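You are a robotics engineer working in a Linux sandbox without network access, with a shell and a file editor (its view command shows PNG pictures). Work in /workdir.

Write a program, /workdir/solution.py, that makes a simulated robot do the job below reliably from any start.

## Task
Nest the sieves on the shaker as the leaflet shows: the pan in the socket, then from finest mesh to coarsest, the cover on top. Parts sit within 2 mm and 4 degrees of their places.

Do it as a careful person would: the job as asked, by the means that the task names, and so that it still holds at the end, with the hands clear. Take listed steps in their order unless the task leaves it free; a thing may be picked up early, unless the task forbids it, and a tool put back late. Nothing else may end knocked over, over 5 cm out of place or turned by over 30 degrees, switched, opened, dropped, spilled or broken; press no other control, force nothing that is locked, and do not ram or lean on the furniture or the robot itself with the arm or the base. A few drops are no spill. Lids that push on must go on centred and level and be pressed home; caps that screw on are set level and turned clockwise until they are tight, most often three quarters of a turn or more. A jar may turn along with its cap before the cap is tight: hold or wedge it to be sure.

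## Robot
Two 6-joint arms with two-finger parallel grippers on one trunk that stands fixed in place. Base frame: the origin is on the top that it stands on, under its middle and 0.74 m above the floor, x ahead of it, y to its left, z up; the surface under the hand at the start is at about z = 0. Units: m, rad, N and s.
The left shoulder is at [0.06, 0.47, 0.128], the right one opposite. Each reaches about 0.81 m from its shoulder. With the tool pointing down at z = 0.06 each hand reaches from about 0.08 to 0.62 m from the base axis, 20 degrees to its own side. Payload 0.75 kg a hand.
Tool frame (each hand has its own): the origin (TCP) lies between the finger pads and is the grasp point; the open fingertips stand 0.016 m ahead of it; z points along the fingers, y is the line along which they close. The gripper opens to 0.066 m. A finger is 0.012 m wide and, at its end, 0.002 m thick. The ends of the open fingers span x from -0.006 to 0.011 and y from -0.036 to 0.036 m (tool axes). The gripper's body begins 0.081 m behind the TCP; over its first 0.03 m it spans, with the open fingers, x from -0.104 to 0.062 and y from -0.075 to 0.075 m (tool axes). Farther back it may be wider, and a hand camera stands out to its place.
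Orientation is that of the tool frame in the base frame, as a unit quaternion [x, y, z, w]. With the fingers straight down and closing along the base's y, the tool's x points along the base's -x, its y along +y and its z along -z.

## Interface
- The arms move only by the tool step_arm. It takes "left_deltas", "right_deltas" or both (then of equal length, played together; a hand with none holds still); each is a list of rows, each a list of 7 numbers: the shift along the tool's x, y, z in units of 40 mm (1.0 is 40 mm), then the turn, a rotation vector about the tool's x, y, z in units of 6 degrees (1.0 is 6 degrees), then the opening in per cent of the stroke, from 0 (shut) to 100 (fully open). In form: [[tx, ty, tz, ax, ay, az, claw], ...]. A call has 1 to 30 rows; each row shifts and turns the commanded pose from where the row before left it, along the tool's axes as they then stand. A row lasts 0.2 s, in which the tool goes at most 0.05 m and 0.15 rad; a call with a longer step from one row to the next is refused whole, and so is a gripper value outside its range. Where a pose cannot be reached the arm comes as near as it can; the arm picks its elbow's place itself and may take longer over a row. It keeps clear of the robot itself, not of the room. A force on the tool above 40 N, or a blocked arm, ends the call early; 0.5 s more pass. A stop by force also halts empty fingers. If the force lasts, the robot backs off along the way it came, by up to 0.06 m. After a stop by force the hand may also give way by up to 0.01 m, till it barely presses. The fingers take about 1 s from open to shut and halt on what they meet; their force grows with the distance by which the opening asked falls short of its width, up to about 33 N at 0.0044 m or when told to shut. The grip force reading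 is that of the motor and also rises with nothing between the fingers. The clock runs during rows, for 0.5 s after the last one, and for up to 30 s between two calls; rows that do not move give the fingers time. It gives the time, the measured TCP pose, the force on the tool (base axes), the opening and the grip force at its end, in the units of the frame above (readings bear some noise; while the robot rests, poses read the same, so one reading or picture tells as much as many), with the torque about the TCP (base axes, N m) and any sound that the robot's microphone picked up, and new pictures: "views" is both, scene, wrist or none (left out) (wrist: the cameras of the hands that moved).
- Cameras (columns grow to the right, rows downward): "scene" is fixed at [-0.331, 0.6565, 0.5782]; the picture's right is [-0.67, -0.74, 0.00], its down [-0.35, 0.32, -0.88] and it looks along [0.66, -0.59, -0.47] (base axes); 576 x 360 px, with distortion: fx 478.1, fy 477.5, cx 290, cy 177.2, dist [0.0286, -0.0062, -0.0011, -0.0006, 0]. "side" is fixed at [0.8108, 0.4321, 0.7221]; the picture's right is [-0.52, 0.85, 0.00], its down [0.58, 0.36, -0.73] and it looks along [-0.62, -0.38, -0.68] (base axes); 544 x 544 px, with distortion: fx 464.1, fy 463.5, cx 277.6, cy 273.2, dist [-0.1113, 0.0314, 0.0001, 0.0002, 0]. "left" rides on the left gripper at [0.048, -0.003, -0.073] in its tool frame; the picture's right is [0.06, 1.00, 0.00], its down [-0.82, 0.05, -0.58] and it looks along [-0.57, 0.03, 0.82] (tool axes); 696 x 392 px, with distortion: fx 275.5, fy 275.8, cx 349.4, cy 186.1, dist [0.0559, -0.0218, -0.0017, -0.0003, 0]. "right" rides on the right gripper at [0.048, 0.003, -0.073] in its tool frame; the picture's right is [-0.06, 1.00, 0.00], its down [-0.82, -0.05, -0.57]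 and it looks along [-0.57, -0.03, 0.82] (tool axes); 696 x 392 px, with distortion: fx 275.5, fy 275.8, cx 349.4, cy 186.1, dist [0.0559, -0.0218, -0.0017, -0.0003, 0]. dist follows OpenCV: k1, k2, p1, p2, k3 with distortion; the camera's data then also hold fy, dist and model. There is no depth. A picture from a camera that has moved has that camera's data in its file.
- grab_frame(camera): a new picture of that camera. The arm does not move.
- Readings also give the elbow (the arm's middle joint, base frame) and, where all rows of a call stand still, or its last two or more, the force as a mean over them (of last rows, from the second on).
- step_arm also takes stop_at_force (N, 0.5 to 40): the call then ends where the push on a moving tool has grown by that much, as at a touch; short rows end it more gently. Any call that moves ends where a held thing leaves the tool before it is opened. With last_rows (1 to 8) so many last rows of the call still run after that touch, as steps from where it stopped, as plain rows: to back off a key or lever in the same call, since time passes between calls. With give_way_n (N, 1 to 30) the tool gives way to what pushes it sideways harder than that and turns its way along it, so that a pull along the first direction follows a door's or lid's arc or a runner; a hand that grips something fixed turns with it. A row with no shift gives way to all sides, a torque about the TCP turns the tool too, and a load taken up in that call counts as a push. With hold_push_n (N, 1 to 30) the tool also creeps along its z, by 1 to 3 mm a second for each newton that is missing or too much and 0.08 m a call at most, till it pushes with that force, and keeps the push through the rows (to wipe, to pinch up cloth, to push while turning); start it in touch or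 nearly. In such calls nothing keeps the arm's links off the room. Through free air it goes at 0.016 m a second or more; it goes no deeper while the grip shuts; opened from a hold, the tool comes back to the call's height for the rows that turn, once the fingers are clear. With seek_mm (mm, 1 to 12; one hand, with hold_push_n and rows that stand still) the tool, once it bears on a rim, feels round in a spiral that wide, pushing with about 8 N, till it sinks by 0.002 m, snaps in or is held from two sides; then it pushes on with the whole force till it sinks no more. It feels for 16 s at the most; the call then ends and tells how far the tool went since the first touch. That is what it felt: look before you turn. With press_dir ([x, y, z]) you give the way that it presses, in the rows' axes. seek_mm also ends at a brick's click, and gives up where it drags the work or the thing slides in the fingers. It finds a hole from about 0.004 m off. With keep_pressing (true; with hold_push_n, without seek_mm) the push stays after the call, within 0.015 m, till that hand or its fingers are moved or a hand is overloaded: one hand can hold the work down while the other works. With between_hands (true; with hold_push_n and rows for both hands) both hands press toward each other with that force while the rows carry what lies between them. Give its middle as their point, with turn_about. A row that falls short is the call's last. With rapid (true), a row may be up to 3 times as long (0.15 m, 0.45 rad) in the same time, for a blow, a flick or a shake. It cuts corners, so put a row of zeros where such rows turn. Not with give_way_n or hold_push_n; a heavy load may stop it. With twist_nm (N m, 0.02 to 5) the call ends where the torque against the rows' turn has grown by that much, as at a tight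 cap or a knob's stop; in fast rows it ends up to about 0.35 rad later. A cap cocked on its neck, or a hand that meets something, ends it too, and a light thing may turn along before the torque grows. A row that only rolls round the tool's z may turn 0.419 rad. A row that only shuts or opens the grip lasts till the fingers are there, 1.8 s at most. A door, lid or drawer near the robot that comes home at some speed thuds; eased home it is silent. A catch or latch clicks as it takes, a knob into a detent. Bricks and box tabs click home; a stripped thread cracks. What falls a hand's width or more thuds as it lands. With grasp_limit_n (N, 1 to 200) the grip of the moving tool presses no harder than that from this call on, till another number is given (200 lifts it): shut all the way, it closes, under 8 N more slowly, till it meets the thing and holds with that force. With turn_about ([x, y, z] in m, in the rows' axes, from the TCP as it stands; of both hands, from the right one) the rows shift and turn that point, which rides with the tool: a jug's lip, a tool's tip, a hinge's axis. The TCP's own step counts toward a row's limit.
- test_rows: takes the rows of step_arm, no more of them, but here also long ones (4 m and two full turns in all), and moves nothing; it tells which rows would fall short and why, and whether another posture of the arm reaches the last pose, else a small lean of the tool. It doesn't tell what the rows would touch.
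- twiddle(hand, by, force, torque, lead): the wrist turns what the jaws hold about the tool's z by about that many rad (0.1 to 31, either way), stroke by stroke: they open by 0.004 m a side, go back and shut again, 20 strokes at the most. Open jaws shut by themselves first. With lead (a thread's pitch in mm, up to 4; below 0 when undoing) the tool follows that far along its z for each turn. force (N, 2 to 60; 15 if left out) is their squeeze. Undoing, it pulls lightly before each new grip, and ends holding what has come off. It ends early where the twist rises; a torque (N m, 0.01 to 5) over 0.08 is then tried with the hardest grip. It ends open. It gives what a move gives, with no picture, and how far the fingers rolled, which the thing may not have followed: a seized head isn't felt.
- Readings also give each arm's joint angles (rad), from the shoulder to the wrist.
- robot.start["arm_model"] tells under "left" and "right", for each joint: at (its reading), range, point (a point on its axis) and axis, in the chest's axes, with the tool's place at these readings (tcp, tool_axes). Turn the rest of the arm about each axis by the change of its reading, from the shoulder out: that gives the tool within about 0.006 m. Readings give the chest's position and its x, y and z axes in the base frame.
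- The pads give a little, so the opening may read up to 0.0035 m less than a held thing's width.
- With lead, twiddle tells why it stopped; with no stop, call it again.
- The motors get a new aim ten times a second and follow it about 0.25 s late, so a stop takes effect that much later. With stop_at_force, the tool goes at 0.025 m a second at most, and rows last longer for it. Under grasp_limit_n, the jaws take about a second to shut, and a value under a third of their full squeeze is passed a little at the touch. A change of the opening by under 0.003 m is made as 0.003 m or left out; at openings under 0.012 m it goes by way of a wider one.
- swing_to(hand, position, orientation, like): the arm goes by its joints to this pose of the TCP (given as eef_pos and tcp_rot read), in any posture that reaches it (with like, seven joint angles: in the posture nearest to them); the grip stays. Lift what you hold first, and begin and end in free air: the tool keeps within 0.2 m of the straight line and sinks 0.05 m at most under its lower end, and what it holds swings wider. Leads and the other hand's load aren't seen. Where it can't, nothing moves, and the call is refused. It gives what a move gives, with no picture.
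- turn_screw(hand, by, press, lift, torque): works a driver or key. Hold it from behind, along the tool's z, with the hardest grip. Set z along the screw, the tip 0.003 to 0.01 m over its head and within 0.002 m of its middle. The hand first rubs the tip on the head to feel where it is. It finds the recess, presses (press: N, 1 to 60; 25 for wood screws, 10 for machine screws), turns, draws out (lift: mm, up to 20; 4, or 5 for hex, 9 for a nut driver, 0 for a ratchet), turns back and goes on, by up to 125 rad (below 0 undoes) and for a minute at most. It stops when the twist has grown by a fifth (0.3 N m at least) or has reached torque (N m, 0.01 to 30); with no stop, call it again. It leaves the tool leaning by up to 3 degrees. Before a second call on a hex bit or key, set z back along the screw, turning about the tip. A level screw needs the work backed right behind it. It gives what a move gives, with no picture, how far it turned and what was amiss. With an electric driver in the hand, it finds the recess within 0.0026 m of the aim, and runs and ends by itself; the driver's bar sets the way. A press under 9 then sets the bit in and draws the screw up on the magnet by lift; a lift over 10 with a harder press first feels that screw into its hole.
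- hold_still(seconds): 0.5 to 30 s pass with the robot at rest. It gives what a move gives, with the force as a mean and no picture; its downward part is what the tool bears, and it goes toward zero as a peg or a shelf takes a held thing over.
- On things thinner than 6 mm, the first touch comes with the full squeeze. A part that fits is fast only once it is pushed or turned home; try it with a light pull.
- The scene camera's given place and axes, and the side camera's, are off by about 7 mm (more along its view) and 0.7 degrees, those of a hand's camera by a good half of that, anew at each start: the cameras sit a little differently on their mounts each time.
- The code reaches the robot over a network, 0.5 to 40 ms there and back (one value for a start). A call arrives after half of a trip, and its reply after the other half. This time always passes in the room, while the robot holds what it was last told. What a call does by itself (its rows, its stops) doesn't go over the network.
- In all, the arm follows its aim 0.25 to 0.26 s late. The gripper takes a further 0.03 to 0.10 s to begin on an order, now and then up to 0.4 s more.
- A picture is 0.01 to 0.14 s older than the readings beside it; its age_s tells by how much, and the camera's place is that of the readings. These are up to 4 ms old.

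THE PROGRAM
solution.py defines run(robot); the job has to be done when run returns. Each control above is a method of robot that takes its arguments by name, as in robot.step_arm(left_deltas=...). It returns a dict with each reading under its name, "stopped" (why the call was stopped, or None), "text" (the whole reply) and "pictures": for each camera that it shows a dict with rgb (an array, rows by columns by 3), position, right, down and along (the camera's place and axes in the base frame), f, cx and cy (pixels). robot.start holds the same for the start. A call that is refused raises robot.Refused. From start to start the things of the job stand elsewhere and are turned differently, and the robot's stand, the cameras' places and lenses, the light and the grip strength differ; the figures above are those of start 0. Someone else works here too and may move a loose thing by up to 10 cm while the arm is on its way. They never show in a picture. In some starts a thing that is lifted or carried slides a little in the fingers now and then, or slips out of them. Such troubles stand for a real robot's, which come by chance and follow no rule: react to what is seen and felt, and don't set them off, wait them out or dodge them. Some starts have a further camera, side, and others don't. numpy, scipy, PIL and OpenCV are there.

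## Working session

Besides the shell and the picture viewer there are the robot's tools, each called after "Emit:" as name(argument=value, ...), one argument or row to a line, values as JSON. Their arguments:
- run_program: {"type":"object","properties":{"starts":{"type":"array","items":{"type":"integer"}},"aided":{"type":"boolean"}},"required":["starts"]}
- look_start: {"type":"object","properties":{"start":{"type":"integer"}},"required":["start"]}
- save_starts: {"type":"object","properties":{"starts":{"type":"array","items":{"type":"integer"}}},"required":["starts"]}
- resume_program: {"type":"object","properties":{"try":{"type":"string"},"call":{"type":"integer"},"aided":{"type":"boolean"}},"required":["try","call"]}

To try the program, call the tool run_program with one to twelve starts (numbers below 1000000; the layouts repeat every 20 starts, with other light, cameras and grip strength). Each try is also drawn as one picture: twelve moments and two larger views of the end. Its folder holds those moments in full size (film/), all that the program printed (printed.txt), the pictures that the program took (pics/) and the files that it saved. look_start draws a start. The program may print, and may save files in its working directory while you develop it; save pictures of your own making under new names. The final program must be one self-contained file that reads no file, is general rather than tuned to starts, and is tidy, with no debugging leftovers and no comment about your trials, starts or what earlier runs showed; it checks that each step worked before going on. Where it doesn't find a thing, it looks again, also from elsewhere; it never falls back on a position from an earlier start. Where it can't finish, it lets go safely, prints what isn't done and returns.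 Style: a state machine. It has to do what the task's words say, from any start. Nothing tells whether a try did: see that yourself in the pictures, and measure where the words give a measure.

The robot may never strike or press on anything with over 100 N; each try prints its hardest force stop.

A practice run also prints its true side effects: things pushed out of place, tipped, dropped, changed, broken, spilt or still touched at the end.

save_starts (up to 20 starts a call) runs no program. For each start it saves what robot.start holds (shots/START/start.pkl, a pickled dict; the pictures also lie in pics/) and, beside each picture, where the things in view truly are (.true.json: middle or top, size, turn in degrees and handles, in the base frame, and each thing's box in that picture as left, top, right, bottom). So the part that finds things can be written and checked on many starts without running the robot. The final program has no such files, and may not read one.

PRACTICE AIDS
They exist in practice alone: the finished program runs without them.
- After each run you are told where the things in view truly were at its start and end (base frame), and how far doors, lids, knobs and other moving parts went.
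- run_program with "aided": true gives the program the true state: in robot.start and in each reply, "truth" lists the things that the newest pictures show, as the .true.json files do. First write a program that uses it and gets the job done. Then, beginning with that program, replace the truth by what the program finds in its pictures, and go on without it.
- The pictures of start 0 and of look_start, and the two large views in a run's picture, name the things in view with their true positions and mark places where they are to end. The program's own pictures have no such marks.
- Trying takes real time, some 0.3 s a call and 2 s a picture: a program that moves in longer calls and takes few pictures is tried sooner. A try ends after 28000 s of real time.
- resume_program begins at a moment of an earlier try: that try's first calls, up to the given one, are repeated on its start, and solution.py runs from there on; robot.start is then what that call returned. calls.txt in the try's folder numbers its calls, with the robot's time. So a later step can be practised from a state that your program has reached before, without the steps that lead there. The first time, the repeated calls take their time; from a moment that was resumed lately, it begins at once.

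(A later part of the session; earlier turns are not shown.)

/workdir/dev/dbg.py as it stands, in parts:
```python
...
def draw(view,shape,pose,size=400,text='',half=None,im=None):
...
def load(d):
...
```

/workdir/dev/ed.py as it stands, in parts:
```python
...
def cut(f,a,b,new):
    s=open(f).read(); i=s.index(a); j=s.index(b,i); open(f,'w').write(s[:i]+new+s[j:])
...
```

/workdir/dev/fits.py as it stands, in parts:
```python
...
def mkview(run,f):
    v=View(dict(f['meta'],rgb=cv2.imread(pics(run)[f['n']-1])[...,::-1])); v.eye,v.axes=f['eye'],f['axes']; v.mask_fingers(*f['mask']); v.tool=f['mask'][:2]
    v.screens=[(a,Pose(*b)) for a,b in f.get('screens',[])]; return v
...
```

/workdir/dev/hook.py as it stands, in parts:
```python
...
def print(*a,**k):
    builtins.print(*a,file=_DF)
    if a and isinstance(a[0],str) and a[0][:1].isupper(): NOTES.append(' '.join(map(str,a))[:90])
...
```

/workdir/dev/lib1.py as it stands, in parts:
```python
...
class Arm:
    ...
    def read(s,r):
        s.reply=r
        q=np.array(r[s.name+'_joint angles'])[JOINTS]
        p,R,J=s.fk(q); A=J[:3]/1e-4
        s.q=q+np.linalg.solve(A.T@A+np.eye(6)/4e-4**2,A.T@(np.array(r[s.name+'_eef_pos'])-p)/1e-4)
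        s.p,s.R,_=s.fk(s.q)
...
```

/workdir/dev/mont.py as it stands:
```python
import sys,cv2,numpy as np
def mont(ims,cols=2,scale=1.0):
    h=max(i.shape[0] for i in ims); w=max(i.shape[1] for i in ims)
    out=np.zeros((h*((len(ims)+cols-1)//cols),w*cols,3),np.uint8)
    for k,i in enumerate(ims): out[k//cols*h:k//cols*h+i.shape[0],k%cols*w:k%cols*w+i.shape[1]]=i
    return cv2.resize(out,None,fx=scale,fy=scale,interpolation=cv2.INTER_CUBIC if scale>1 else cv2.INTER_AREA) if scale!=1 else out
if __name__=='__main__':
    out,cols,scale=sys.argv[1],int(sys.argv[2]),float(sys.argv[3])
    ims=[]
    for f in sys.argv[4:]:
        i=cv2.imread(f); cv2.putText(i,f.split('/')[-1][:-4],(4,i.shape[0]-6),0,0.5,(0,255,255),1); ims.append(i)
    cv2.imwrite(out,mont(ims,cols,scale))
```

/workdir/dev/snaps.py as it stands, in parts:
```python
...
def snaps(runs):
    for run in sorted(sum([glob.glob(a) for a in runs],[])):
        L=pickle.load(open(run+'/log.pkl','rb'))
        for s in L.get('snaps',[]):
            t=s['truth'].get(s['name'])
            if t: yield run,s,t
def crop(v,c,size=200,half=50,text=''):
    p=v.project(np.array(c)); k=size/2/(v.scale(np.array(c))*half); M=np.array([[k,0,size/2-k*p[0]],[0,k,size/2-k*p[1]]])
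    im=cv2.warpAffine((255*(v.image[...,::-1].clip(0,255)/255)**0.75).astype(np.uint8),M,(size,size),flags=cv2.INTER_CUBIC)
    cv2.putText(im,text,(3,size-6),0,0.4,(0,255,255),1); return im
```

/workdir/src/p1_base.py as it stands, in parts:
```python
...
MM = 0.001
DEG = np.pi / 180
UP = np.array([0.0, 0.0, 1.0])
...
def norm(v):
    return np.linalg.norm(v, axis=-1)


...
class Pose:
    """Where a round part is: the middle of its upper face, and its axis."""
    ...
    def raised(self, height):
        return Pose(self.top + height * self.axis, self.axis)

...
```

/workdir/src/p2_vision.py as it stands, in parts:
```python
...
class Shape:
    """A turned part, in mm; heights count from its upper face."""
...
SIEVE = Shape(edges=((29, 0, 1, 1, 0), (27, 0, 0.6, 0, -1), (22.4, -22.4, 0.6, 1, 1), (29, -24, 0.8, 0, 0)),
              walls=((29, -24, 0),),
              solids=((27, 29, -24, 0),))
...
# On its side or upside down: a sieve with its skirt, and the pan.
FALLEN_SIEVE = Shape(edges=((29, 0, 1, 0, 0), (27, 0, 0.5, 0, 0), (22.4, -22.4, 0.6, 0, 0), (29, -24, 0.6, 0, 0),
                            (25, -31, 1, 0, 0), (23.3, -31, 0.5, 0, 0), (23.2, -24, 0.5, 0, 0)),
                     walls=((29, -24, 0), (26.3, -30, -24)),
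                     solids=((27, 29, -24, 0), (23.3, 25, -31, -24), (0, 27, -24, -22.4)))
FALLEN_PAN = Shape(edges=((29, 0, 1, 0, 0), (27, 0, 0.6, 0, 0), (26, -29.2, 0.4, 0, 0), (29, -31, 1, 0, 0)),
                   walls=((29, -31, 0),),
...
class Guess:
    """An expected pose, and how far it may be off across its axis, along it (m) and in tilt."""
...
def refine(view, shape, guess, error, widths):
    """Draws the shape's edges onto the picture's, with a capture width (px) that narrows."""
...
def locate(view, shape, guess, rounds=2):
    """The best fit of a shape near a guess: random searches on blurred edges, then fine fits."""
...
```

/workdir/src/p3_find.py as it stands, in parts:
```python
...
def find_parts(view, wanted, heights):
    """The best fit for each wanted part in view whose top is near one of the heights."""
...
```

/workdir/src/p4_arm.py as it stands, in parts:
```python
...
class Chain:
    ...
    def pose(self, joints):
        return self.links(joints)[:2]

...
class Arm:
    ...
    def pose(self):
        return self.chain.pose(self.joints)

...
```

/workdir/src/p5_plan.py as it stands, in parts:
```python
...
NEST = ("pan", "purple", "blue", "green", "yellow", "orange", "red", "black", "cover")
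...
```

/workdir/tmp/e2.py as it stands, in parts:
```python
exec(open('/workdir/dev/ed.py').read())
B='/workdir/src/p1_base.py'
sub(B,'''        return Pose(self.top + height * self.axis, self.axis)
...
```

```bash
cd /workdir; ls dev runs; cat dev/ed.py dev/snaps.py dev/pre_common.py dev/pre_turn.py dev/build.py; cat dev/hook.py 2>/dev/null
```

```text
dev:
an1.py
an2.py
an3.py
an4.py
an5.py
an6.py
an7.py
armsim.py
brief.py
build.py
coll.py
crop.py
ctl.py
ctl2.py
dbg.py
drift.py
ed.py
entry.py
exp2.py
exp3.py
exp4.py
final.py
fing.py
fing2.py
fits.py
fitstat.py
fp.py
geo.py
hook.py
jm.py
jm2.py
levels.py
levels2.py
lib0.py
lib1.py
missstat.py
mont.py
ov.py
ov2.py
plancheck.py
pre_common.py
pre_data.py
pre_turn.py
probe.py
ratio.py
refit.py
reg.py
replay.py
rings.py
sc.py
scanstat.py
scanview.py
show.py
side.py
side2.py
slips.py
snaps.py
t1.py
t2.py
t3.py
t4.py
t5.py
t6.py
t7.py
t8.py
t9.py
why.py

runs:
002_start0
003_start0
004_start1
005_start1
006_start1
007_start13
007_start16
007_start18
007_start2
007_start6
007_start9
008_start2
009_start1
009_start13
009_start16
009_start18
009_start3
009_start6
010_start13
011_start13
012_start13
013_start13
014_start1
014_start13
014_start16
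014_start24
014_start25
014_start27
014_start28
014_start30
014_start31
014_start32
015_start13
015_start16
015_start20
015_start22
015_start23
015_start25
015_start26
015_start30
015_start31
015_start35
015_start37
015_start39
016_start13
017_start13
017_start14
017_start16
017_start20
017_start25
017_start31
017_start37
017_start39
018_start41
018_start42
018_start43
018_start44
018_start46
018_start47
018_start48
018_start49
018_start50
018_start52
018_start55
018_start58
019_start100
019_start101
019_start102
019_start103
019_start104
019_start105
019_start106
019_start107
019_start108
019_start109
019_start110
019_start111
020_start104
020_start111
022_start14
022_start3
022_start8
023_start5
023_start8
def sub(f,a,b):
    s=open(f).read(); assert s.count(a)==1,(f,a,s.count(a)); open(f,'w').write(s.replace(a,b))
def cut(f,a,b,new):
    s=open(f).read(); i=s.index(a); j=s.index(b,i); open(f,'w').write(s[:i]+new+s[j:])
V,F,A,P,J,H=['/workdir/'+x for x in('src/p2_vision.py','src/p3_find.py','src/p4_arm.py','src/p5_plan.py','src/p6_job.py','dev/hook.py')]
import sys
args=sys.argv[1:]; __name__='x'
exec(open('/workdir/dev/fits.py').read())
def snaps(runs):
    for run in sorted(sum([glob.glob(a) for a in runs],[])):
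        L=pickle.load(open(run+'/log.pkl','rb'))
        for s in L.get('snaps',[]):
            t=s['truth'].get(s['name'])
            if t: yield run,s,t
def crop(v,c,size=200,half=50,text=''):
    p=v.project(np.array(c)); k=size/2/(v.scale(np.array(c))*half); M=np.array([[k,0,size/2-k*p[0]],[0,k,size/2-k*p[1]]])
    im=cv2.warpAffine((255*(v.image[...,::-1].clip(0,255)/255)**0.75).astype(np.uint8),M,(size,size),flags=cv2.INTER_CUBIC)
    cv2.putText(im,text,(3,size-6),0,0.4,(0,255,255),1); return im

def flipped(p): return Pose(p.top-0.031*p.axis,-p.axis)
def drive(j,state,until):
    while state and state.__name__ not in until:
        try: state=state()
        except Interrupted as e: print('A move ended early:',e); state=j.recover
    return state and state.__name__
RND=np.random.default_rng(int(time.time()))
def lay_down(j,level):
    """practice only: takes an upright part and lays it on its side"""
    global grasps_to_nest
    keep=grasps_to_nest; j.level=level
    grasps_to_nest=lambda arm,kind,pose,seat:[(abs(sw)/60+(50-l)/3,Grasp(arm,arm.chain.heading(pose.top)+sw*DEG,l*DEG,grip_for(kind,l*DEG))) for sw in range(-120,121,10) for l in(50,45)]
    st=drive(j,j.choose,('lift','finish')); grasps_to_nest=keep
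    if st!='lift': return False
    arm=j.arm; arm.rise_to(0.1); spot=j.source.top
    for _ in range(50):
        axes=pointing(RND.uniform(-np.pi,np.pi),-28*DEG); load=rims(j.held)@axes.T
        origin=np.r_[spot[:2]-load.mean(0)[:2],-load[:,2].min()]; q=arm.chain.solve(origin,axes)
        if arm.chain.ease(q)>0.1 and clearance(arm,q,j.posts())>0.008: break
    try:
        j.move(arm.chain.solve(origin+0.055*UP,axes)); Descent(arm,origin,axes,UP).to(origin,3*MM,6*MM,6*MM)
        j.let_go()
    except Interrupted: j.withdraw()
    j.world.traces[j.name]=spot; arm.rise_to(0.14); return True
def snap(j,tag):
    v=j.arm.view(); LOG.setdefault('snaps',[]).append(dict(n=v.n,meta=v.meta,eye=v.eye,axes=v.axes,mask=v.maskargs,name=j.name,tag=tag,truth=ST['truth'],arm=v.arm.name,known={n:j.world.where(n).top for n in j.world.latest})); return v
def PRELUDE(j):
    global grasps_to_turn
    drive(j,j.survey,('choose',)); res=[]
    def state_of(j):
        j.move_to_see(j.world.traces[j.name]*[1,1,0]+0.035*UP,0.25); snap(j,'search'); t=ST['truth'].get(j.name); return t and round(t['tilt'])
    for k,level in enumerate(RND.permutation(8)[:6]):
        try:
            if not lay_down(j,level): continue
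            if k%2:
                keep=grasps_to_turn
                grasps_to_turn=lambda arm,pose:[(c,replace(g,grip=flipped(g.grip))) for c,g in keep(arm,flipped(pose))]
                st=drive(j,j.search,('stand_up','lift','finish')); grasps_to_turn=keep
                if st=='stand_up': j.held=flipped(j.held); drive(j,j.stand_up,('search','finish'))
                elif st=='lift': j.withdraw(); j.world.traces[j.name]=j.source.top
            t0=state_of(j)
            if t0 and t0>120:
                spot=np.array(ST['truth'][j.name]['centre']); j.move_to_see(spot,0.2); snap(j,'look')
                j.move_to_see(spot+[0.05,0.05,0],0.3); snap(j,'search')
            n=len(ST['path']); j.spent.clear(); print('=== test',j.name,t0)
            st=drive(j,j.search,('lift','finish')); t=ST['truth'].get(j.name)
            res.append('%s %s>%s %s %s'%(j.name,t0,t and round(t['tilt']),st,''.join(p[:2]+'.' for p in ST['path'][n:])))
            if st=='lift':
                j.withdraw(); j.world.record(j.name,j.arm.view(),j.source,0)
        except Interrupted as e:
            res.append('%s %s'%(j.name,e)); j.withdraw()
    j.park(); builtins.print('\n'.join(res))
import glob,sys,re
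s=''.join(open(f).read() for f in sorted(glob.glob('/workdir/src/p[0-9]*.py')))
s=re.sub(r'\n{4,}','\n\n\n',s)
if 'debug' in sys.argv:
    st=re.findall(r'\n    def (\w+)\(self\):',s[s.index('# ---- the states'):])
    s+='\nSTATES=%r\n'%[x for x in st if x!='plan']+open('/workdir/dev/hook.py').read()
for a in sys.argv[2:]: s+=open(a).read()
open('/workdir/solution.py','w').write(s); compile(s,'s','exec'); print(len(s.splitlines()),'lines')


# ======== development hooks
import pickle, time, traceback, builtins
_DF=open('debug.txt','w',buffering=1); NOTES=[]
def print(*a,**k):
    builtins.print(*a,file=_DF)
    if a and isinstance(a[0],str) and a[0][:1].isupper(): NOTES.append(' '.join(map(str,a))[:90])
np.set_printoptions(precision=1, suppress=True, linewidth=200)
LOG=dict(fits=[],moves=[],truth=[]); ST=dict(n=0,state='',truth={},job=None,quiet=0)
def _short(n): return n.split()[0] if 'test' in n else n.split()[-1]
_shoot=Arm.shoot
def shoot(s):
    g=s.robot.grab_frame
    class R:
        def grab_frame(_,camera):
            r=g(camera=camera); ST['n']+=1; r['pictures'][camera]['n']=ST['n']
            ST['truth']={_short(t['name']):t for t in r.get('truth') or []}; LOG['truth'].append(ST['truth']); return r
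    rb=s.robot; s.robot=R()
    try: return _shoot(s)
    finally: s.robot=rb
Arm.shoot=shoot
_vi=View.__init__
def vi(s,picture,*a): _vi(s,picture,*a); s.n=picture.get('n',0); s.meta={k:v for k,v in picture.items() if k!='rgb'}
View.__init__=vi
_mask=View.mask_fingers
def mask(s,*a): s.maskargs=a; _mask(s,*a)
View.mask_fingers=mask
_locate=locate
SH={id(v):k for k,v in list(globals().items()) if isinstance(v,Shape)}
def locate(view,shape,guess,*a,**k):
    f=_locate(view,shape,guess,*a,**k)
    if not ST['quiet']:
        P=lambda p:(p.top,p.axis); j=ST['job']
        LOG['fits'].append(dict(n=view.n,state=ST['state'],name=NEST[min(j.level,8)],shape=SH.get(id(shape)),meta=view.meta,eye=view.eye,axes=view.axes,mask=view.maskargs,screens=[(a,P(b)) for a,b in view.screens],guess=(P(guess.pose),guess.across,guess.along,guess.tilt),fit=P(f.pose),match=f.match,shown=f.shown,arm=view.arm.name))
        print('   fit#%d pic%d %s m%.2f s%.2f d'%(len(LOG['fits'])-1,view.n,SH.get(id(shape)),f.match,f.shown),(f.pose.top-guess.pose.top)/MM,'tilt',f.pose.axis[:2]/DEG,'tool',f.pose.into(*view.tool).top/MM)
    return f
def quiet(fn):
    def w(*a,**k):
        ST['quiet']+=1
        try: return fn(*a,**k)
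        finally: ST['quiet']-=1
    return w
_ff=quiet(find_fallen)
def find_fallen(view,*a):
    f=_ff(view,*a); print('   fallen pic',view.n,f and ('m%.2f'%f.match,f.pose.top/MM,f.pose.axis*100)); return f
_scan=quiet(Job.scan)
def scan(s,view,*a):
    r=_scan(s,view,*a); print('   scan pic',view.n,{n:round(float(f.match),2) for n,f in r.items()},'socket' in s.world.latest)
    LOG.setdefault('scans',[]).append(dict(n=view.n,meta=view.meta,eye=view.eye,axes=view.axes,mask=view.maskargs,level=s.level,arm=view.arm.name)); return r
Job.scan=scan
_nudge=Arm.nudge
def nudge(s,shift,*a,**k):
    p=s.pose[0]; _nudge(s,shift,*a,**k); j=ST['job']; h=turn(UP*s.chain.heading(p)).T; ex=''
    if j.held and ST['state'] in('lower',): ex='err %s'%(h@(j.held.out_of(*s.pose).top-j.target.top)/MM)
    print('     nudge',h@shift/MM,(a[0]/DEG if a else ''),'got',h@(s.pose[0]-p)/MM,'lag',((s.chain.solve(*s.aim)-s.read)*1000).round(),ex)
Arm.nudge=nudge
_tj=Arm.turn_joints
def tj(s,dq):
    p=s.pose[0]; _tj(s,dq); j=ST['job']; h=turn(UP*s.chain.heading(p)).T; ex=''
    if j.held and ST['state'] in('lower',): ex='err %s'%(h@(j.held.out_of(*s.pose).top-j.target.top)/MM)
    print('     nudge dq',(dq*1000).round(),'got',h@(s.pose[0]-p)/MM,'lag',((s.chain.solve(*s.aim)-s.read)*1000).round(),ex)
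Arm.turn_joints=tj
_play=Arm.play
def play(s,aims):
    r0=s.read; a0=s.chain.solve(*s.aim); way=[s.chain.solve(*a) for a in aims[-3:]]
    try: _play(s,aims)
    finally: LOG['moves'].append(dict(state=ST['state'],arm=s.name,a0=a0,r0=r0,aim=s.chain.solve(*s.aim),read=s.read,way=way,n=len(aims),held=bool(ST['job'].held),off=s.offsets))
Arm.play=play
_travel=Arm.travel
def travel(s,ps):
    _travel(s,ps); print('     travel',len(ps),'to',s.chain.pose(ps[-1])[0]/MM,'short',(s.pose[0]-s.chain.pose(ps[-1])[0])/MM)
Arm.travel=travel
_record=World.record
def record(s,name,view,pose,*a,**k):
    _record(s,name,view,pose,*a,**k); x=s.sightings[-1]
    LOG.setdefault('sight',[]).append(dict(name=name,arm=x.arm.name,read=x.read,seen=(x.seen.top,x.seen.axis),track=x.track,upright=x.upright,n=view.n,state=ST['state'],level=ST['job'].level,shift=x.arm.shift))
World.record=record
def tr(n):
    t=ST['truth'].get(n); return (np.round(np.array(t['centre'])*1000).astype(int).tolist(),t['tilt']) if t else None
def wrap(name):
    fn=getattr(Job,name)
    def w(s):
        ST['state']=name; ST['job']=s; t0=time.process_time()
        print('>',name,NEST[min(s.level,8)],s.arm and s.arm.name,'try',s.spent[s.level]); ST.setdefault('path',[]).append(name)
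        r=fn(s)
        if name in('choose',) and s.grasp: print('   grasp cost %.1f lean %.0f swerve %.0f'%(s.grasp.cost(s.world.latest[s.name].pose,s.posts(s.name),[]) if s.name in s.world.latest else 0,s.grasp.lean/DEG,(s.grasp.heading-s.grasp.arm.chain.heading(s.world.sightings[-1].pose.top))/DEG),'offsets',s.arm.offsets/DEG)
        if name in('align','lower','release') and ST['truth']:
            l=s.level; print('   truth',NEST[l],tr(NEST[l]),'on',tr(NEST[l-1] if l else 'shaker'))
        if name=='gauge' and s.level:
            T={}
            for t in LOG['truth']: T.update(t)
            tru=[(np.array(T[n]['centre'])-T['shaker']['centre'])[:2]/MM if n in T and 'shaker' in T else None for n in NEST[:s.level+1]]
            print('   gauge',s.name,' '.join('(%.1f,%.1f)'%tuple(a[:2]/MM) for a in s.astray[1:]),'true',tru[-1]); ST.setdefault('gauges',[]).append(round(float(norm(np.array(s.astray)).max()/MM),1))
            LOG.setdefault('gauge',[]).append(dict(name=s.name,astray=np.array(s.astray),true=tru,low=ST.get('low')))
        if name=='lower' and s.held: ST['low']=dict(arm=s.arm.name,err=s.held.out_of(*s.arm.pose).top-s.target.top,axis=s.held.out_of(*s.arm.pose).axis,h=s.arm.chain.heading(s.target.top),n=ST['n']); print('   final err',ST['low']['err']/MM)
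        if name=='grip': print('   opening',s.arm.opening)
        return r
    w.__name__=name; setattr(Job,name,w)
for _n in STATES: wrap(_n)
_so=side_offsets
def side_offsets(v,socket,stack):
    r=_so(v,socket,stack); print('   side pic%d %s'%(v.n,v.arm.name),np.array(r)[:,2]/MM)
    LOG.setdefault('side',[]).append(dict(n=v.n,meta=v.meta,eye=v.eye,axes=v.axes,mask=v.maskargs,arm=v.arm.name,socket=socket,level=ST['job'].level)); return r
def run(robot):
    j=Job(robot); ST['job']=j; LOG['start']={k:({c:{a:b for a,b in p.items() if a!='rgb'} for c,p in v.items()} if k=='pictures' else v) for k,v in robot.start.items()}
    try:
        (PRELUDE if 'PRELUDE' in globals() else Job.run)(j)
    except Exception: traceback.print_exc(file=__import__('sys').stdout)
    finally:
        pickle.dump(LOG,open('log.pkl','wb'))
        odd=Counter(p for p in ST['path'] if p in('stand_up','shift','search','retry','inspect','withdraw','lost','set_down','recover','abandon'))
        builtins.print('END level',j.level,'pics',ST['n'],'cpu',round(time.process_time()),dict(odd),NOTES[:8],'gauges',ST.get('gauges'))
```

```bash
cd /workdir; cat dev/fits.py; cat dev/scanstat.py; nproc; cat runs/023_start5/printed.txt runs/023_start8/printed.txt | head -40
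```

```text
# usage: fits.py run cols size fit#...   (whole picture with the fit drawn if size==0)
import sys,os
exec(open('/workdir/dev/dbg.py').read())
def pics(run): return [f for f in sorted(glob.glob(run+'/pics/*.png'),key=lambda f:int(os.path.basename(f).split('_')[0])) if not os.path.basename(f).startswith('000')]
def mkview(run,f):
    v=View(dict(f['meta'],rgb=cv2.imread(pics(run)[f['n']-1])[...,::-1])); v.eye,v.axes=f['eye'],f['axes']; v.mask_fingers(*f['mask']); v.tool=f['mask'][:2]
    v.screens=[(a,Pose(*b)) for a,b in f.get('screens',[])]; return v
if __name__=='__main__':
    cols,size=int(sys.argv[1]),int(sys.argv[2]); ims=[]
    for a in sys.argv[3:]:
        if a.startswith('runs'): run=a; L=pickle.load(open(run+'/log.pkl','rb')); continue
        f=L['fits'][int(a)]; v=mkview(run,f); sh=globals()[f['shape']]; P=Pose(*f['fit']); txt='%s #%s %s m%.2f s%.2f'%(run.split('_')[-1],a,f['state'],f['match'],f['shown'])
        if size: ims.append(draw(v,sh,P,size,txt))
        else:
            im=(255*(v.image[...,::-1].clip(0,255)/255)**0.75).astype(np.uint8).copy(); pts,pix,nor,w,s,_=v.trace(sh,P.top[None],P.axis[None],48)
            for p,x,y in zip(pix[0],w[0],s[0]):
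                if x>0 and y: cv2.circle(im,(int(p[0]*8),int(p[1]*8)),8,(255,0,255),-1,cv2.LINE_AA,3)
            cv2.putText(im,txt,(3,386),0,0.5,(0,255,255),1); ims.append(im)
    cv2.imwrite('/workdir/tmp/a.png',mont(ims,cols))
import sys
runs=sys.argv[1:]; __name__='x'
exec(open('/workdir/dev/fits.py').read())
from concurrent.futures import ThreadPoolExecutor as Pool
def job(run):
    L=pickle.load(open(run+'/log.pkl','rb')); out=[]; seen=set()
    for f in L['scans']:
        if f['n'] in seen or len(seen)>15: continue
        seen.add(f['n']); v=mkview(run,f); last=truthmap(L['start']['truth'])
        for T in L['truth'][:f['n']]: last.update(T)
        for n,fit in find_parts(v,NEST[f['level']:],0.036).items():
            ok=n in last and norm((fit.pose.top-last[n]['centre'])[:2])<0.03; ray=unit(v.eye-fit.pose.top)
            out.append((run,f['n'],n,ok,fit.match,np.arccos(ray[2])/DEG,np.arccos(ray@fit.pose.axis)/DEG,fit.shown))
    return out
if 1:
    with Pool(2) as p: R=sum(p.map(job,runs),[])
    pickle.dump(R,open('tmp/scanstat.pkl','wb'))
    for r in R:
        if not r[3]: print('FALSE',r[0],r[1],r[2],np.round(r[4:],2))
    for n in NEST: 
        A=np.array([r[4:] for r in R if r[3] and r[2]==n]); print(n,len(A),'match',np.percentile(A[:,0],[0,5,20,50]),'ray',np.percentile(A[:,1],[50,90,100]),'app',np.percentile(A[:,2],[50,90,100]))
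2
green 90>0 finish se.ch.re.gr.st.se.ch.
yellow 164>164 finish se.ch.re.wi.ch.re.wi.ch.re.wi.ch.re.wi.ch.re.wi.ch.re.wi.ch.re.wi.ch.re.wi.ch.re.wi.ch.re.wi.ch.re.wi.ch.re.wi.ch.re.wi.ch.
pan 92>0 lift se.ch.re.gr.st.re.in.ch.se.ch.re.gr.
purple 168>168 finish se.ch.
blue 0>0 finish se.ch.
orange 180>180 lift se.ch.re.gr.
END level 5 pics 98 cpu 188 {'search': 12, 'stand_up': 5, 'withdraw': 15, 'recover': 1, 'inspect': 1} ['A move ended early: the pose is out of reach'] gauges None
green 90>0 lift se.ch.re.gr.st.se.ch.re.gr.
yellow 180>180 finish se.ch.
pan 93>0 lift se.ch.re.gr.st.re.in.ch.se.ch.re.gr.
purple 0>0 lift se.ch.re.gr.
blue 90>0 finish se.ch.re.gr.st.se.ch.
orange 180>180 finish se.ch.re.wi.ch.re.wi.ch.re.wi.ch.re.wi.ch.re.wi.ch.se.ch.re.wi.ch.re.wi.ch.se.ch.re.wi.ch.se.
END level 5 pics 100 cpu 192 {'search': 15, 'stand_up': 5, 'withdraw': 13, 'recover': 1, 'inspect': 1} ['A move ended early: the pose is out of reach'] gauges None
```

```bash
cd /workdir; cat dev/dbg.py; cat > dev/updown.py <<'E'
exec(open('/workdir/dev/snaps.py').read())
def test(v,n,fit):
    g=Guess(Pose(fit.pose.raised(-0.031).top,-fit.pose.axis),4*MM,10*MM,10*DEG)
    d=locate(v,FALLEN_SIEVE,g); u=locate(v,FALLEN_SIEVE,Guess(fit.pose,3*MM,5*MM,6*DEG)); return d,u
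ims=[]
for run,s,t in snaps(['runs/023_start*','runs/022_start*']):
    if t['tilt']>120 and s['name']!='pan':
        v=mkview(run,s)
        for n,fit in find_parts(v,NEST,(0.036,)).items():
            if n==s['name']:
                d,u=test(v,n,fit); print('DOWN',run,s['n'],n,s['tag'],t['tilt'],'sieve %.2f z%.0f down %.2f z%.0f tilt %.0f up %.2f'%(fit.match,fit.pose.top[2]/MM,d.match,d.pose.top[2]/MM,np.arccos(d.pose.axis[2])/DEG,u.match),t['centre'])
                ims+=[draw(v,SIEVE,fit.pose,260,'sieve'),draw(v,FALLEN_SIEVE,d.pose,260,'down')]
cv2.imwrite('tmp/a.png',mont(ims,6))
R=[]
for run in sorted(glob.glob('runs/018*'))[:6]:
    L=pickle.load(open(run+'/log.pkl','rb'))
    for f in L['scans'][:13:2]:
        v=mkview(run,f)
        for n,fit in find_parts(v,NEST[max(f['level'],1):-1],(0.036,)).items():
            d,u=test(v,n,fit); R.append((fit.match,d.match,u.match,norm(v.eye-fit.pose.top)))
R=np.array(R); print(len(R)); print(np.percentile(R,[0,5,50,95,100],axis=0).round(2)); print('down-sieve',np.sort(R[:,1]-R[:,0])[-10:].round(2).tolist(),'down-up',np.sort(R[:,1]-R[:,2])[-10:].round(2).tolist())
E
time python3 dev/updown.py
```

```text
import pickle,sys,time,glob
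sys.path.insert(0,'/workdir/dev')
from mont import mont
for f in sorted(glob.glob('/workdir/src/p[1-9]*.py')): exec(compile(open(f).read(),f,'exec'))
np.set_printoptions(precision=2,suppress=True,linewidth=200)
def draw(view,shape,pose,size=400,text='',half=None,im=None):
    pts,pix,nor,w,sh,_=view.trace(shape,pose.top[None],pose.axis[None],48)
    c=view.project(pose.top-pose.axis*0.008); half=half or view.scale(pose.top)*(48 if shape is not SOCKET else 65)
    k=size/2/half; M=np.array([[k,0,size/2-k*c[0]],[0,k,size/2-k*c[1]]])
    if im is None: im=cv2.warpAffine((255*(view.image[...,::-1].clip(0,255)/255)**0.75).astype(np.uint8),M,(size,size),flags=cv2.INTER_CUBIC)
    for p,a,b in zip(pix[0],w[0],sh[0]):
        if a>0 and b:
            q=M@[*p,1]; cv2.circle(im,(int(q[0]*8),int(q[1]*8)),8,(255,0,255),-1,cv2.LINE_AA,3)
    cv2.putText(im,text,(3,size-6),0,0.45,(0,255,255),1)
    return im
def short(n): return n.split()[0] if 'test' in n else n.split()[-1]
def truthmap(T): return {short(t['name']):t for t in T or []}
def shape_of(n): return {'pan':PAN,'cover':COVER,'shaker':SOCKET}.get(n,SIEVE)
def true_top(n,t): return np.array(t['centre'])+UP*{'shaker':0.042,'cover':-0.0035}.get(n,0.0155)
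def tool(l,h): return np.array(l[h+'_eef_pos']),Rotation.from_quat(l[h+'_tcp_rot']).as_matrix()
def load(d):
    L=pickle.load(open(d+'/log.pkl','rb')); sh={}
    for h in('left','right'):
        sh[h]=camera_shift([(l['pictures'][h],*tool(l,h)) for l in L if l['tag']=='start' or (l['tag']=='survey' and l['hand']==h)])
    out=[]
    for l in L[1:]:
        h=l['hand']; p,R=tool(l,h); v=View(l['pictures'][h],R@sh[h]); v.mask_fingers(p,R,l[h+'_opening']); out.append((l,v))
    return out,sh
DOWN runs/023_start5 24 yellow search 164 sieve 0.59 z36 down 0.63 z12 tilt 172 up 0.64 [0.243, -0.23, 0.023]
DOWN runs/023_start5 25 yellow look 164 sieve 0.56 z33 down 0.61 z-5 tilt 160 up 0.63 [0.243, -0.23, 0.023]
DOWN runs/023_start5 26 yellow search 164 sieve 0.57 z31 down 0.59 z-4 tilt 174 up 0.62 [0.243, -0.23, 0.023]
DOWN runs/023_start5 75 purple search 168 sieve 0.61 z31 down 0.64 z-14 tilt 167 up 0.64 [0.441, 0.169, 0.021]
DOWN runs/023_start5 76 purple look 168 sieve 0.57 z30 down 0.61 z-8 tilt 169 up 0.59 [0.441, 0.169, 0.021]
DOWN runs/023_start5 77 purple search 168 sieve 0.59 z31 down 0.65 z1 tilt 160 up 0.62 [0.441, 0.169, 0.021]
DOWN runs/023_start5 91 orange search 180 sieve 0.64 z33 down 0.72 z5 tilt 178 up 0.68 [0.35, 0.145, 0.026]
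DOWN runs/023_start5 92 orange look 180 sieve 0.58 z32 down 0.61 z-7 tilt 173 up 0.65 [0.35, 0.145, 0.026]
DOWN runs/023_start5 93 orange search 180 sieve 0.61 z32 down 0.72 z-5 tilt 162 up 0.65 [0.35, 0.145, 0.026]
DOWN runs/023_start8 27 yellow search 180 sieve 0.59 z35 down 0.59 z2 tilt 166 up 0.63 [0.271, -0.315, 0.026]
DOWN runs/023_start8 28 yellow look 180 sieve 0.56 z34 down 0.56 z2 tilt 172 up 0.59 [0.271, -0.315, 0.026]
DOWN runs/023_start8 29 yellow search 180 sieve 0.57 z36 down 0.63 z6 tilt 177 up 0.64 [0.271, -0.315, 0.026]
DOWN runs/023_start8 74 orange search 180 sieve 0.66 z33 down 0.78 z9 tilt 176 up 0.70 [0.31, 0.132, 0.026]
DOWN runs/023_start8 75 orange look 180 sieve 0.63 z33 down 0.71 z-2 tilt 160 up 0.67 [0.31, 0.132, 0.026]
DOWN runs/023_start8 76 orange search 180 sieve 0.60 z32 down 0.73 z-4 tilt 161 up 0.71 [0.31, 0.132, 0.026]
77
[[0.6  0.5  0.6  0.19]
 [0.62 0.53 0.65 0.19]
 [0.8  0.61 0.81 0.32]
 [0.9  0.69 0.9  0.39]
 [0.91 0.7  0.92 0.44]]
down-sieve [-0.09, -0.08, -0.07, -0.07, -0.06, -0.05, -0.05, -0.04, -0.04, -0.03] down-up [-0.09, -0.09, -0.09, -0.08, -0.07, -0.07, -0.06, -0.05, -0.03, -0.03]
real	2m5.541s
user	2m0.548s
sys	0m5.033s
```

View /workdir/tmp/a.png

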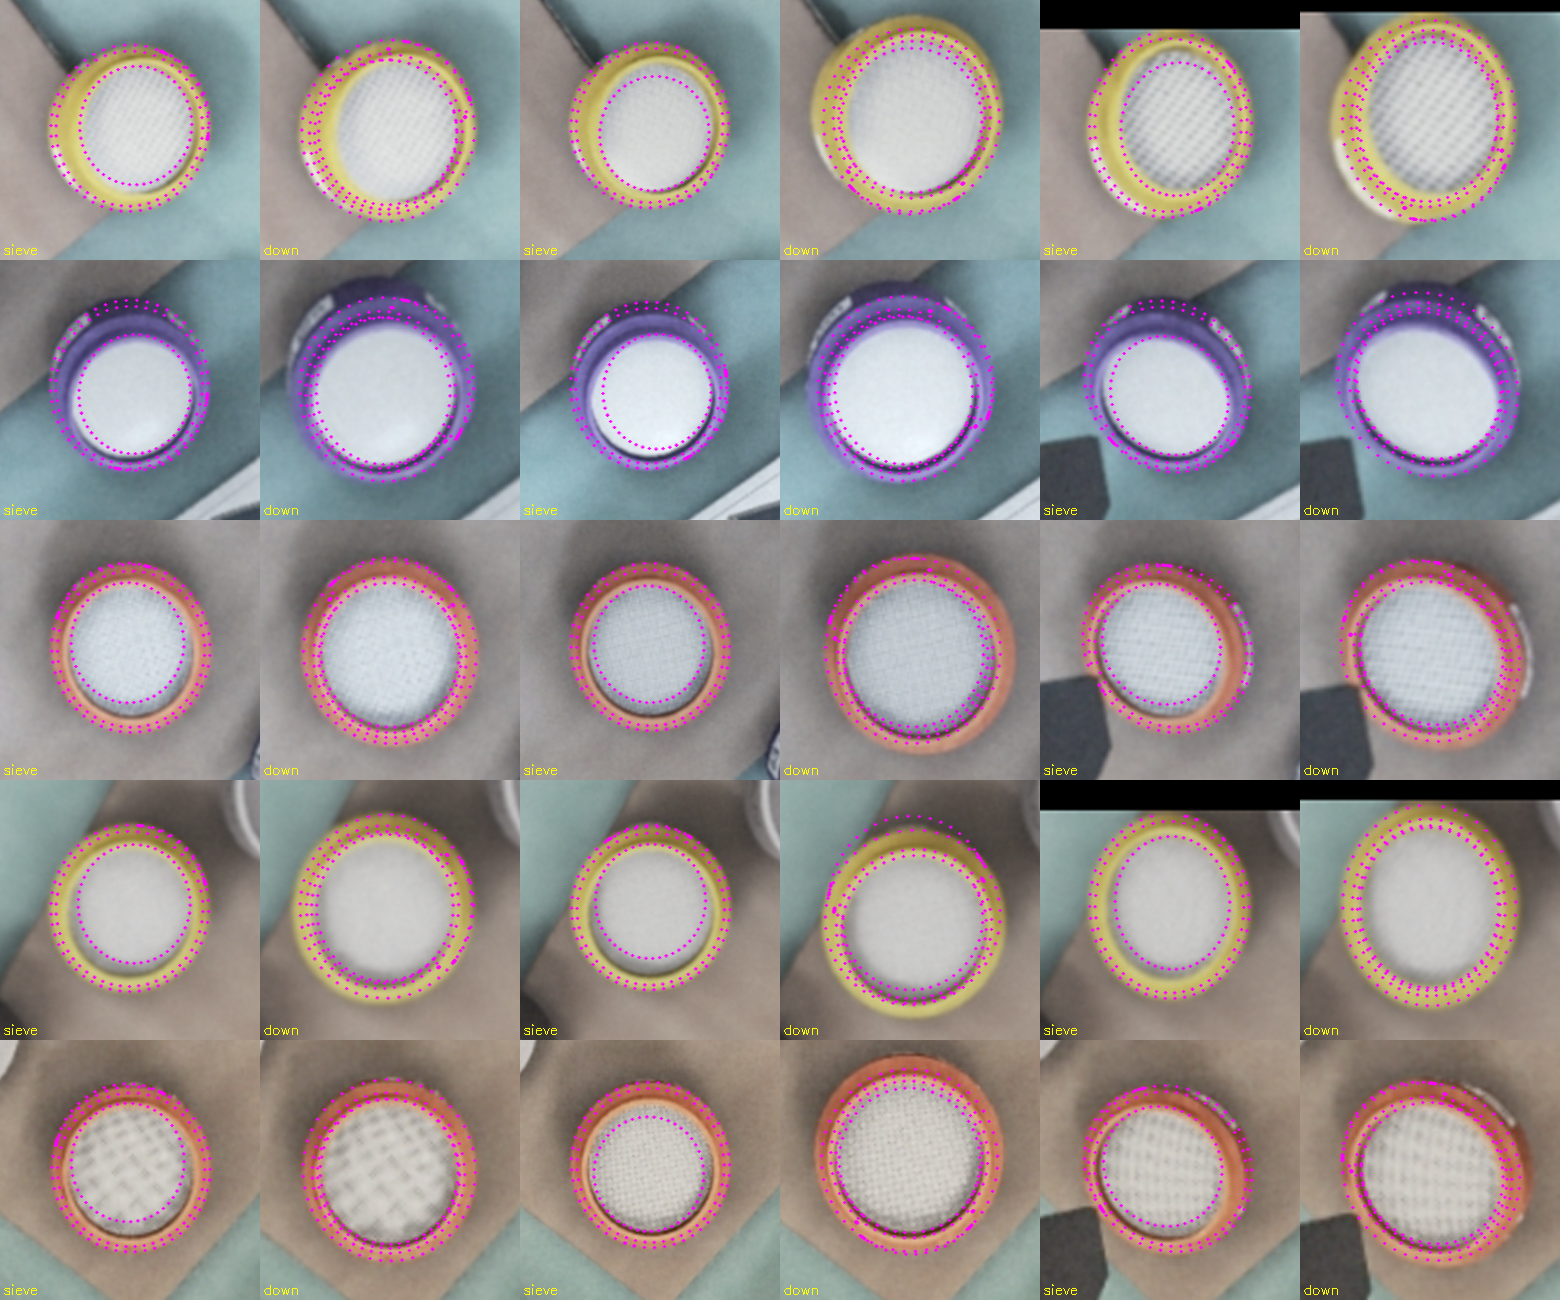

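```bash
cd /workdir; cat > dev/under.py <<'E'
exec(open('/workdir/dev/snaps.py').read())
ims=[]
for run,st in (('runs/023_start5',(92,)),('runs/023_start8',(75,))):
    L=pickle.load(open(run+'/log.pkl','rb'))
    seen=set()
    for f in L['fits']:
        T=L['truth'][f['n']-1].get(f['name'])
        if f['state']=='reach' and T and T['tilt']>120 and f['n'] not in seen and len([s for s in seen if s[0]==f['name']])<3:
            seen.add((f['name'],f['n'])); v=mkview(run,f); ims.append(crop(v,f['fit'][0],400,40,'%s %d %d'%(f['name'],f['n'],T['tilt'])))
cv2.imwrite('tmp/a.png',mont(ims[:12],4))
E
python3 dev/under.py
```

```text
(no output)
```

View /workdir/tmp/a.png

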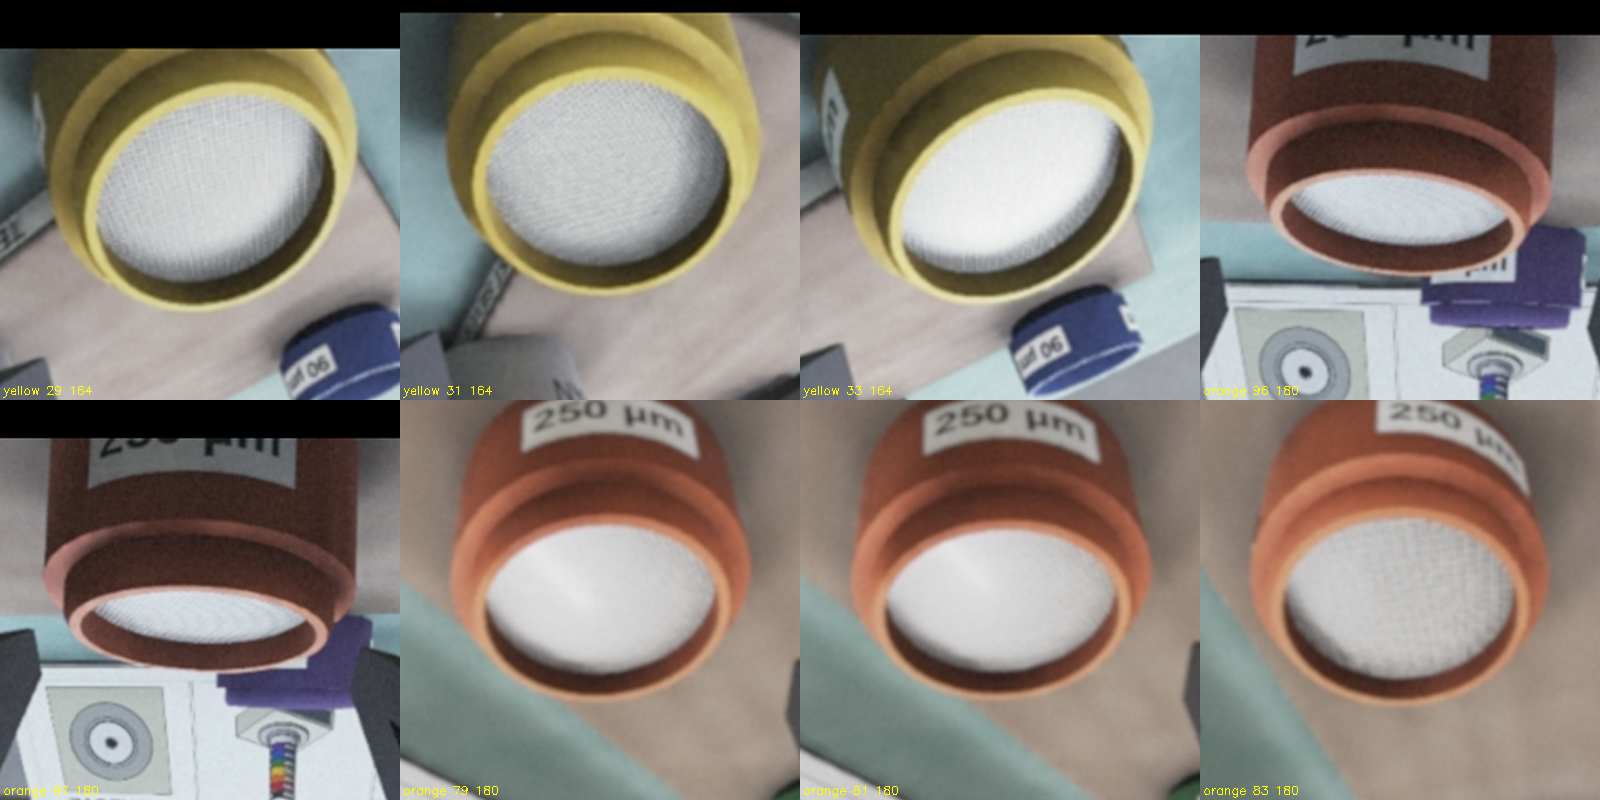

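```bash
cd /workdir; cat > dev/under2.py <<'E'
exec(open('/workdir/dev/snaps.py').read())
D=[]
for run in ('runs/023_start5','runs/023_start8'):
    L=pickle.load(open(run+'/log.pkl','rb')); seen=set()
    for f in L['fits']:
        T=L['truth'][f['n']-1].get(f['name'])
        if f['state']=='reach' and T and T['tilt']>120 and (f['name'],f['n']) not in seen and len([s for s in seen if s[0]==f['name']])<3:
            seen.add((f['name'],f['n'])); D.append([mkview(run,f),Pose(f['guess'][0][0]-0.031*UP,-UP)])
def shape(p):
    r1,r2,r3,r4,hm,hb,hs=p
    return Shape(edges=((29,0,1,0,0),(29,hs,1,0,0),(r1,hs,0.5,0,0),(r2,hb,1,0,0),(r3,hb,1,0,0),(r4,hm,0.7,0,0)),walls=((29,hs,0),(r1,hb+2,hs)),solids=((0,29,hs,0) if hm<=hs else (r3,29,hs,0),(r3,r2,hb,hs),(0,27,hm,hm+1)))
p=np.array([26.3,24.5,22.4,22.4,-24,-31,-24.])
for d in D: f=locate(d[0],shape(p),Guess(d[1],6*MM,6*MM,10*DEG),3); d[1]=f.pose; print('%.2f'%f.match,end=' ')
def score(p,keep=False):
    s=[]
    for d in D:
        f=refine(d[0],shape(p),Guess(d[1],2*MM,2*MM,3*DEG),np.zeros(5),(1.5,0.9,0.6)); s.append(f.match)
        if keep: d[1]=f.pose
    return np.mean(s)
for it in range(3):
    for i in range(6):
        c=[p+np.eye(7)[i]*x for x in np.arange(-1.2,1.21,0.3)]; c=[q for q in c if q[3]<=q[2]+1e-6]
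        p=max(c,key=score)
    print(p,score(p,True))
cv2.imwrite('tmp/a.png',mont([draw(v,shape(p),P,400) for v,P in D],4))
E
time python3 dev/under2.py
```

```text
0.75 0.73 0.73 0.78 0.75 0.72 0.72 0.71 [ 25.7  24.2  22.4  22.4 -24.3 -31.  -24. ] 0.8111841747658903
[ 25.4  24.2  22.4  22.1 -24.3 -31.  -24. ] 0.8213619565610843
[ 25.4  24.2  22.4  22.1 -24.3 -31.  -24. ] 0.8207876473106741
real	0m11.642s
user	0m11.676s
sys	0m0.168s
```

View /workdir/tmp/a.png

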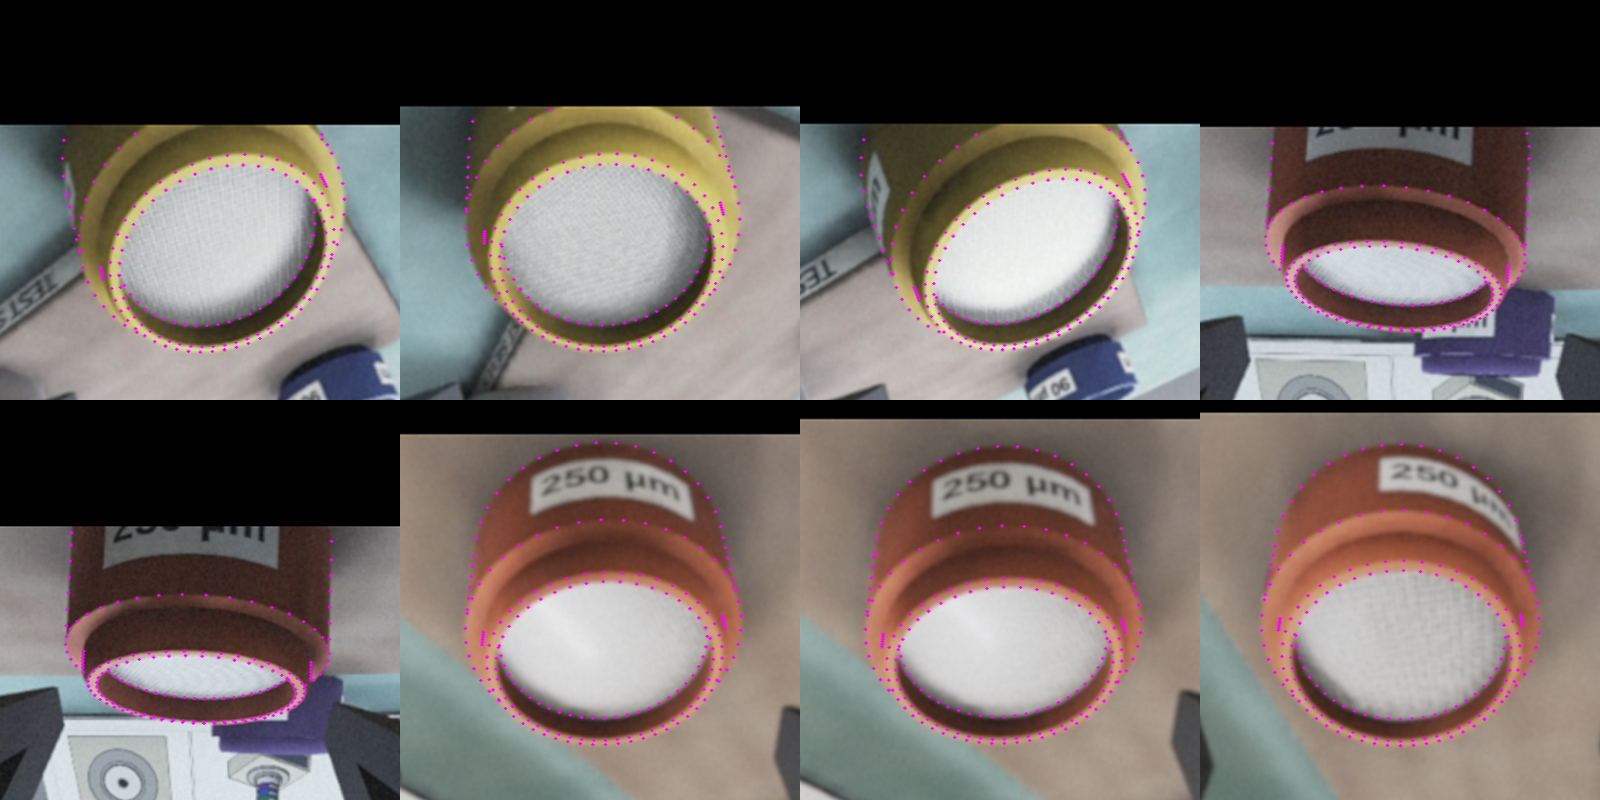

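```bash
cd /workdir; cat > tmp/e.py <<'E'
import sys; sys.path.insert(0,'dev')
from ed import *
cut('src/p1_base.py','FALLEN_SIEVE =','FALLEN_PAN =','''FALLEN_SIEVE = Shape(edges=((29, 0, 1, 0, 0), (27, 0, 0.5, 0, 0), (22.4, -22.4, 0.6, 0, 0), (29, -24, 0.7, 0, 0),
                            (22.3, -24.2, 0.6, 0, 0), (24.2, -31, 0.7, 0, 0), (22.4, -31, 0.8, 0, 0)),
                     walls=((29, -24, 0), (25.4, -29, -24)),
                     solids=((27, 29, -24, 0), (22.4, 24.2, -31, -24), (0, 27, -24, -22.4)))
''') if 'FALLEN_SIEVE =' in open('src/p1_base.py').read() else cut(V,'FALLEN_SIEVE =','FALLEN_PAN =','''FALLEN_SIEVE = Shape(edges=((29, 0, 1, 0, 0), (27, 0, 0.5, 0, 0), (22.4, -22.4, 0.6, 0, 0), (29, -24, 0.7, 0, 0),
                            (22.3, -24.2, 0.6, 0, 0), (24.2, -31, 0.7, 0, 0), (22.4, -31, 0.8, 0, 0)),
                     walls=((29, -24, 0), (25.4, -29, -24)),
                     solids=((27, 29, -24, 0), (22.4, 24.2, -31, -24), (0, 27, -24, -22.4)))
''')
E
python3 tmp/e.py; sed -i 's/4\*MM,10\*MM,10\*DEG/4*MM,5*MM,8*DEG/; s/Pose(fit.pose.raised(-0.031).top,-fit.pose.axis)/Pose(fit.pose.top-0.028*UP,-UP)/' dev/updown.py; time python3 dev/updown.py
```

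```text
DOWN runs/023_start5 24 yellow search 164 sieve 0.59 z36 down 0.75 z8 tilt 164 up 0.63 [0.243, -0.23, 0.023]
DOWN runs/023_start5 25 yellow look 164 sieve 0.56 z33 down 0.80 z7 tilt 164 up 0.63 [0.243, -0.23, 0.023]
DOWN runs/023_start5 26 yellow search 164 sieve 0.57 z31 down 0.75 z6 tilt 165 up 0.63 [0.243, -0.23, 0.023]
DOWN runs/023_start5 75 purple search 168 sieve 0.61 z31 down 0.77 z6 tilt 168 up 0.64 [0.441, 0.169, 0.021]
DOWN runs/023_start5 76 purple look 168 sieve 0.57 z30 down 0.80 z5 tilt 169 up 0.59 [0.441, 0.169, 0.021]
DOWN runs/023_start5 77 purple search 168 sieve 0.59 z31 down 0.74 z5 tilt 169 up 0.63 [0.441, 0.169, 0.021]
DOWN runs/023_start5 91 orange search 180 sieve 0.64 z33 down 0.82 z9 tilt 180 up 0.67 [0.35, 0.145, 0.026]
DOWN runs/023_start5 92 orange look 180 sieve 0.58 z32 down 0.84 z9 tilt 179 up 0.66 [0.35, 0.145, 0.026]
DOWN runs/023_start5 93 orange search 180 sieve 0.61 z32 down 0.76 z8 tilt 179 up 0.67 [0.35, 0.145, 0.026]
DOWN runs/023_start8 27 yellow search 180 sieve 0.59 z35 down 0.70 z10 tilt 179 up 0.63 [0.271, -0.315, 0.026]
DOWN runs/023_start8 28 yellow look 180 sieve 0.56 z34 down 0.75 z10 tilt 178 up 0.58 [0.271, -0.315, 0.026]
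DOWN runs/023_start8 29 yellow search 180 sieve 0.57 z36 down 0.75 z11 tilt 179 up 0.63 [0.271, -0.315, 0.026]
DOWN runs/023_start8 74 orange search 180 sieve 0.66 z33 down 0.84 z9 tilt 179 up 0.69 [0.31, 0.132, 0.026]
DOWN runs/023_start8 75 orange look 180 sieve 0.63 z33 down 0.89 z10 tilt 179 up 0.67 [0.31, 0.132, 0.026]
DOWN runs/023_start8 76 orange search 180 sieve 0.60 z32 down 0.80 z8 tilt 177 up 0.70 [0.31, 0.132, 0.026]
77
[[0.6  0.4  0.6  0.19]
 [0.62 0.47 0.64 0.19]
 [0.8  0.56 0.81 0.32]
 [0.9  0.64 0.9  0.39]
 [0.91 0.66 0.91 0.44]]
down-sieve [-0.11, -0.11, -0.11, -0.1, -0.1, -0.1, -0.09, -0.09, -0.06, -0.05] down-up [-0.12, -0.12, -0.12, -0.11, -0.11, -0.1, -0.09, -0.09, -0.07, -0.06]
real	2m7.824s
user	2m4.051s
sys	0m4.626s
```

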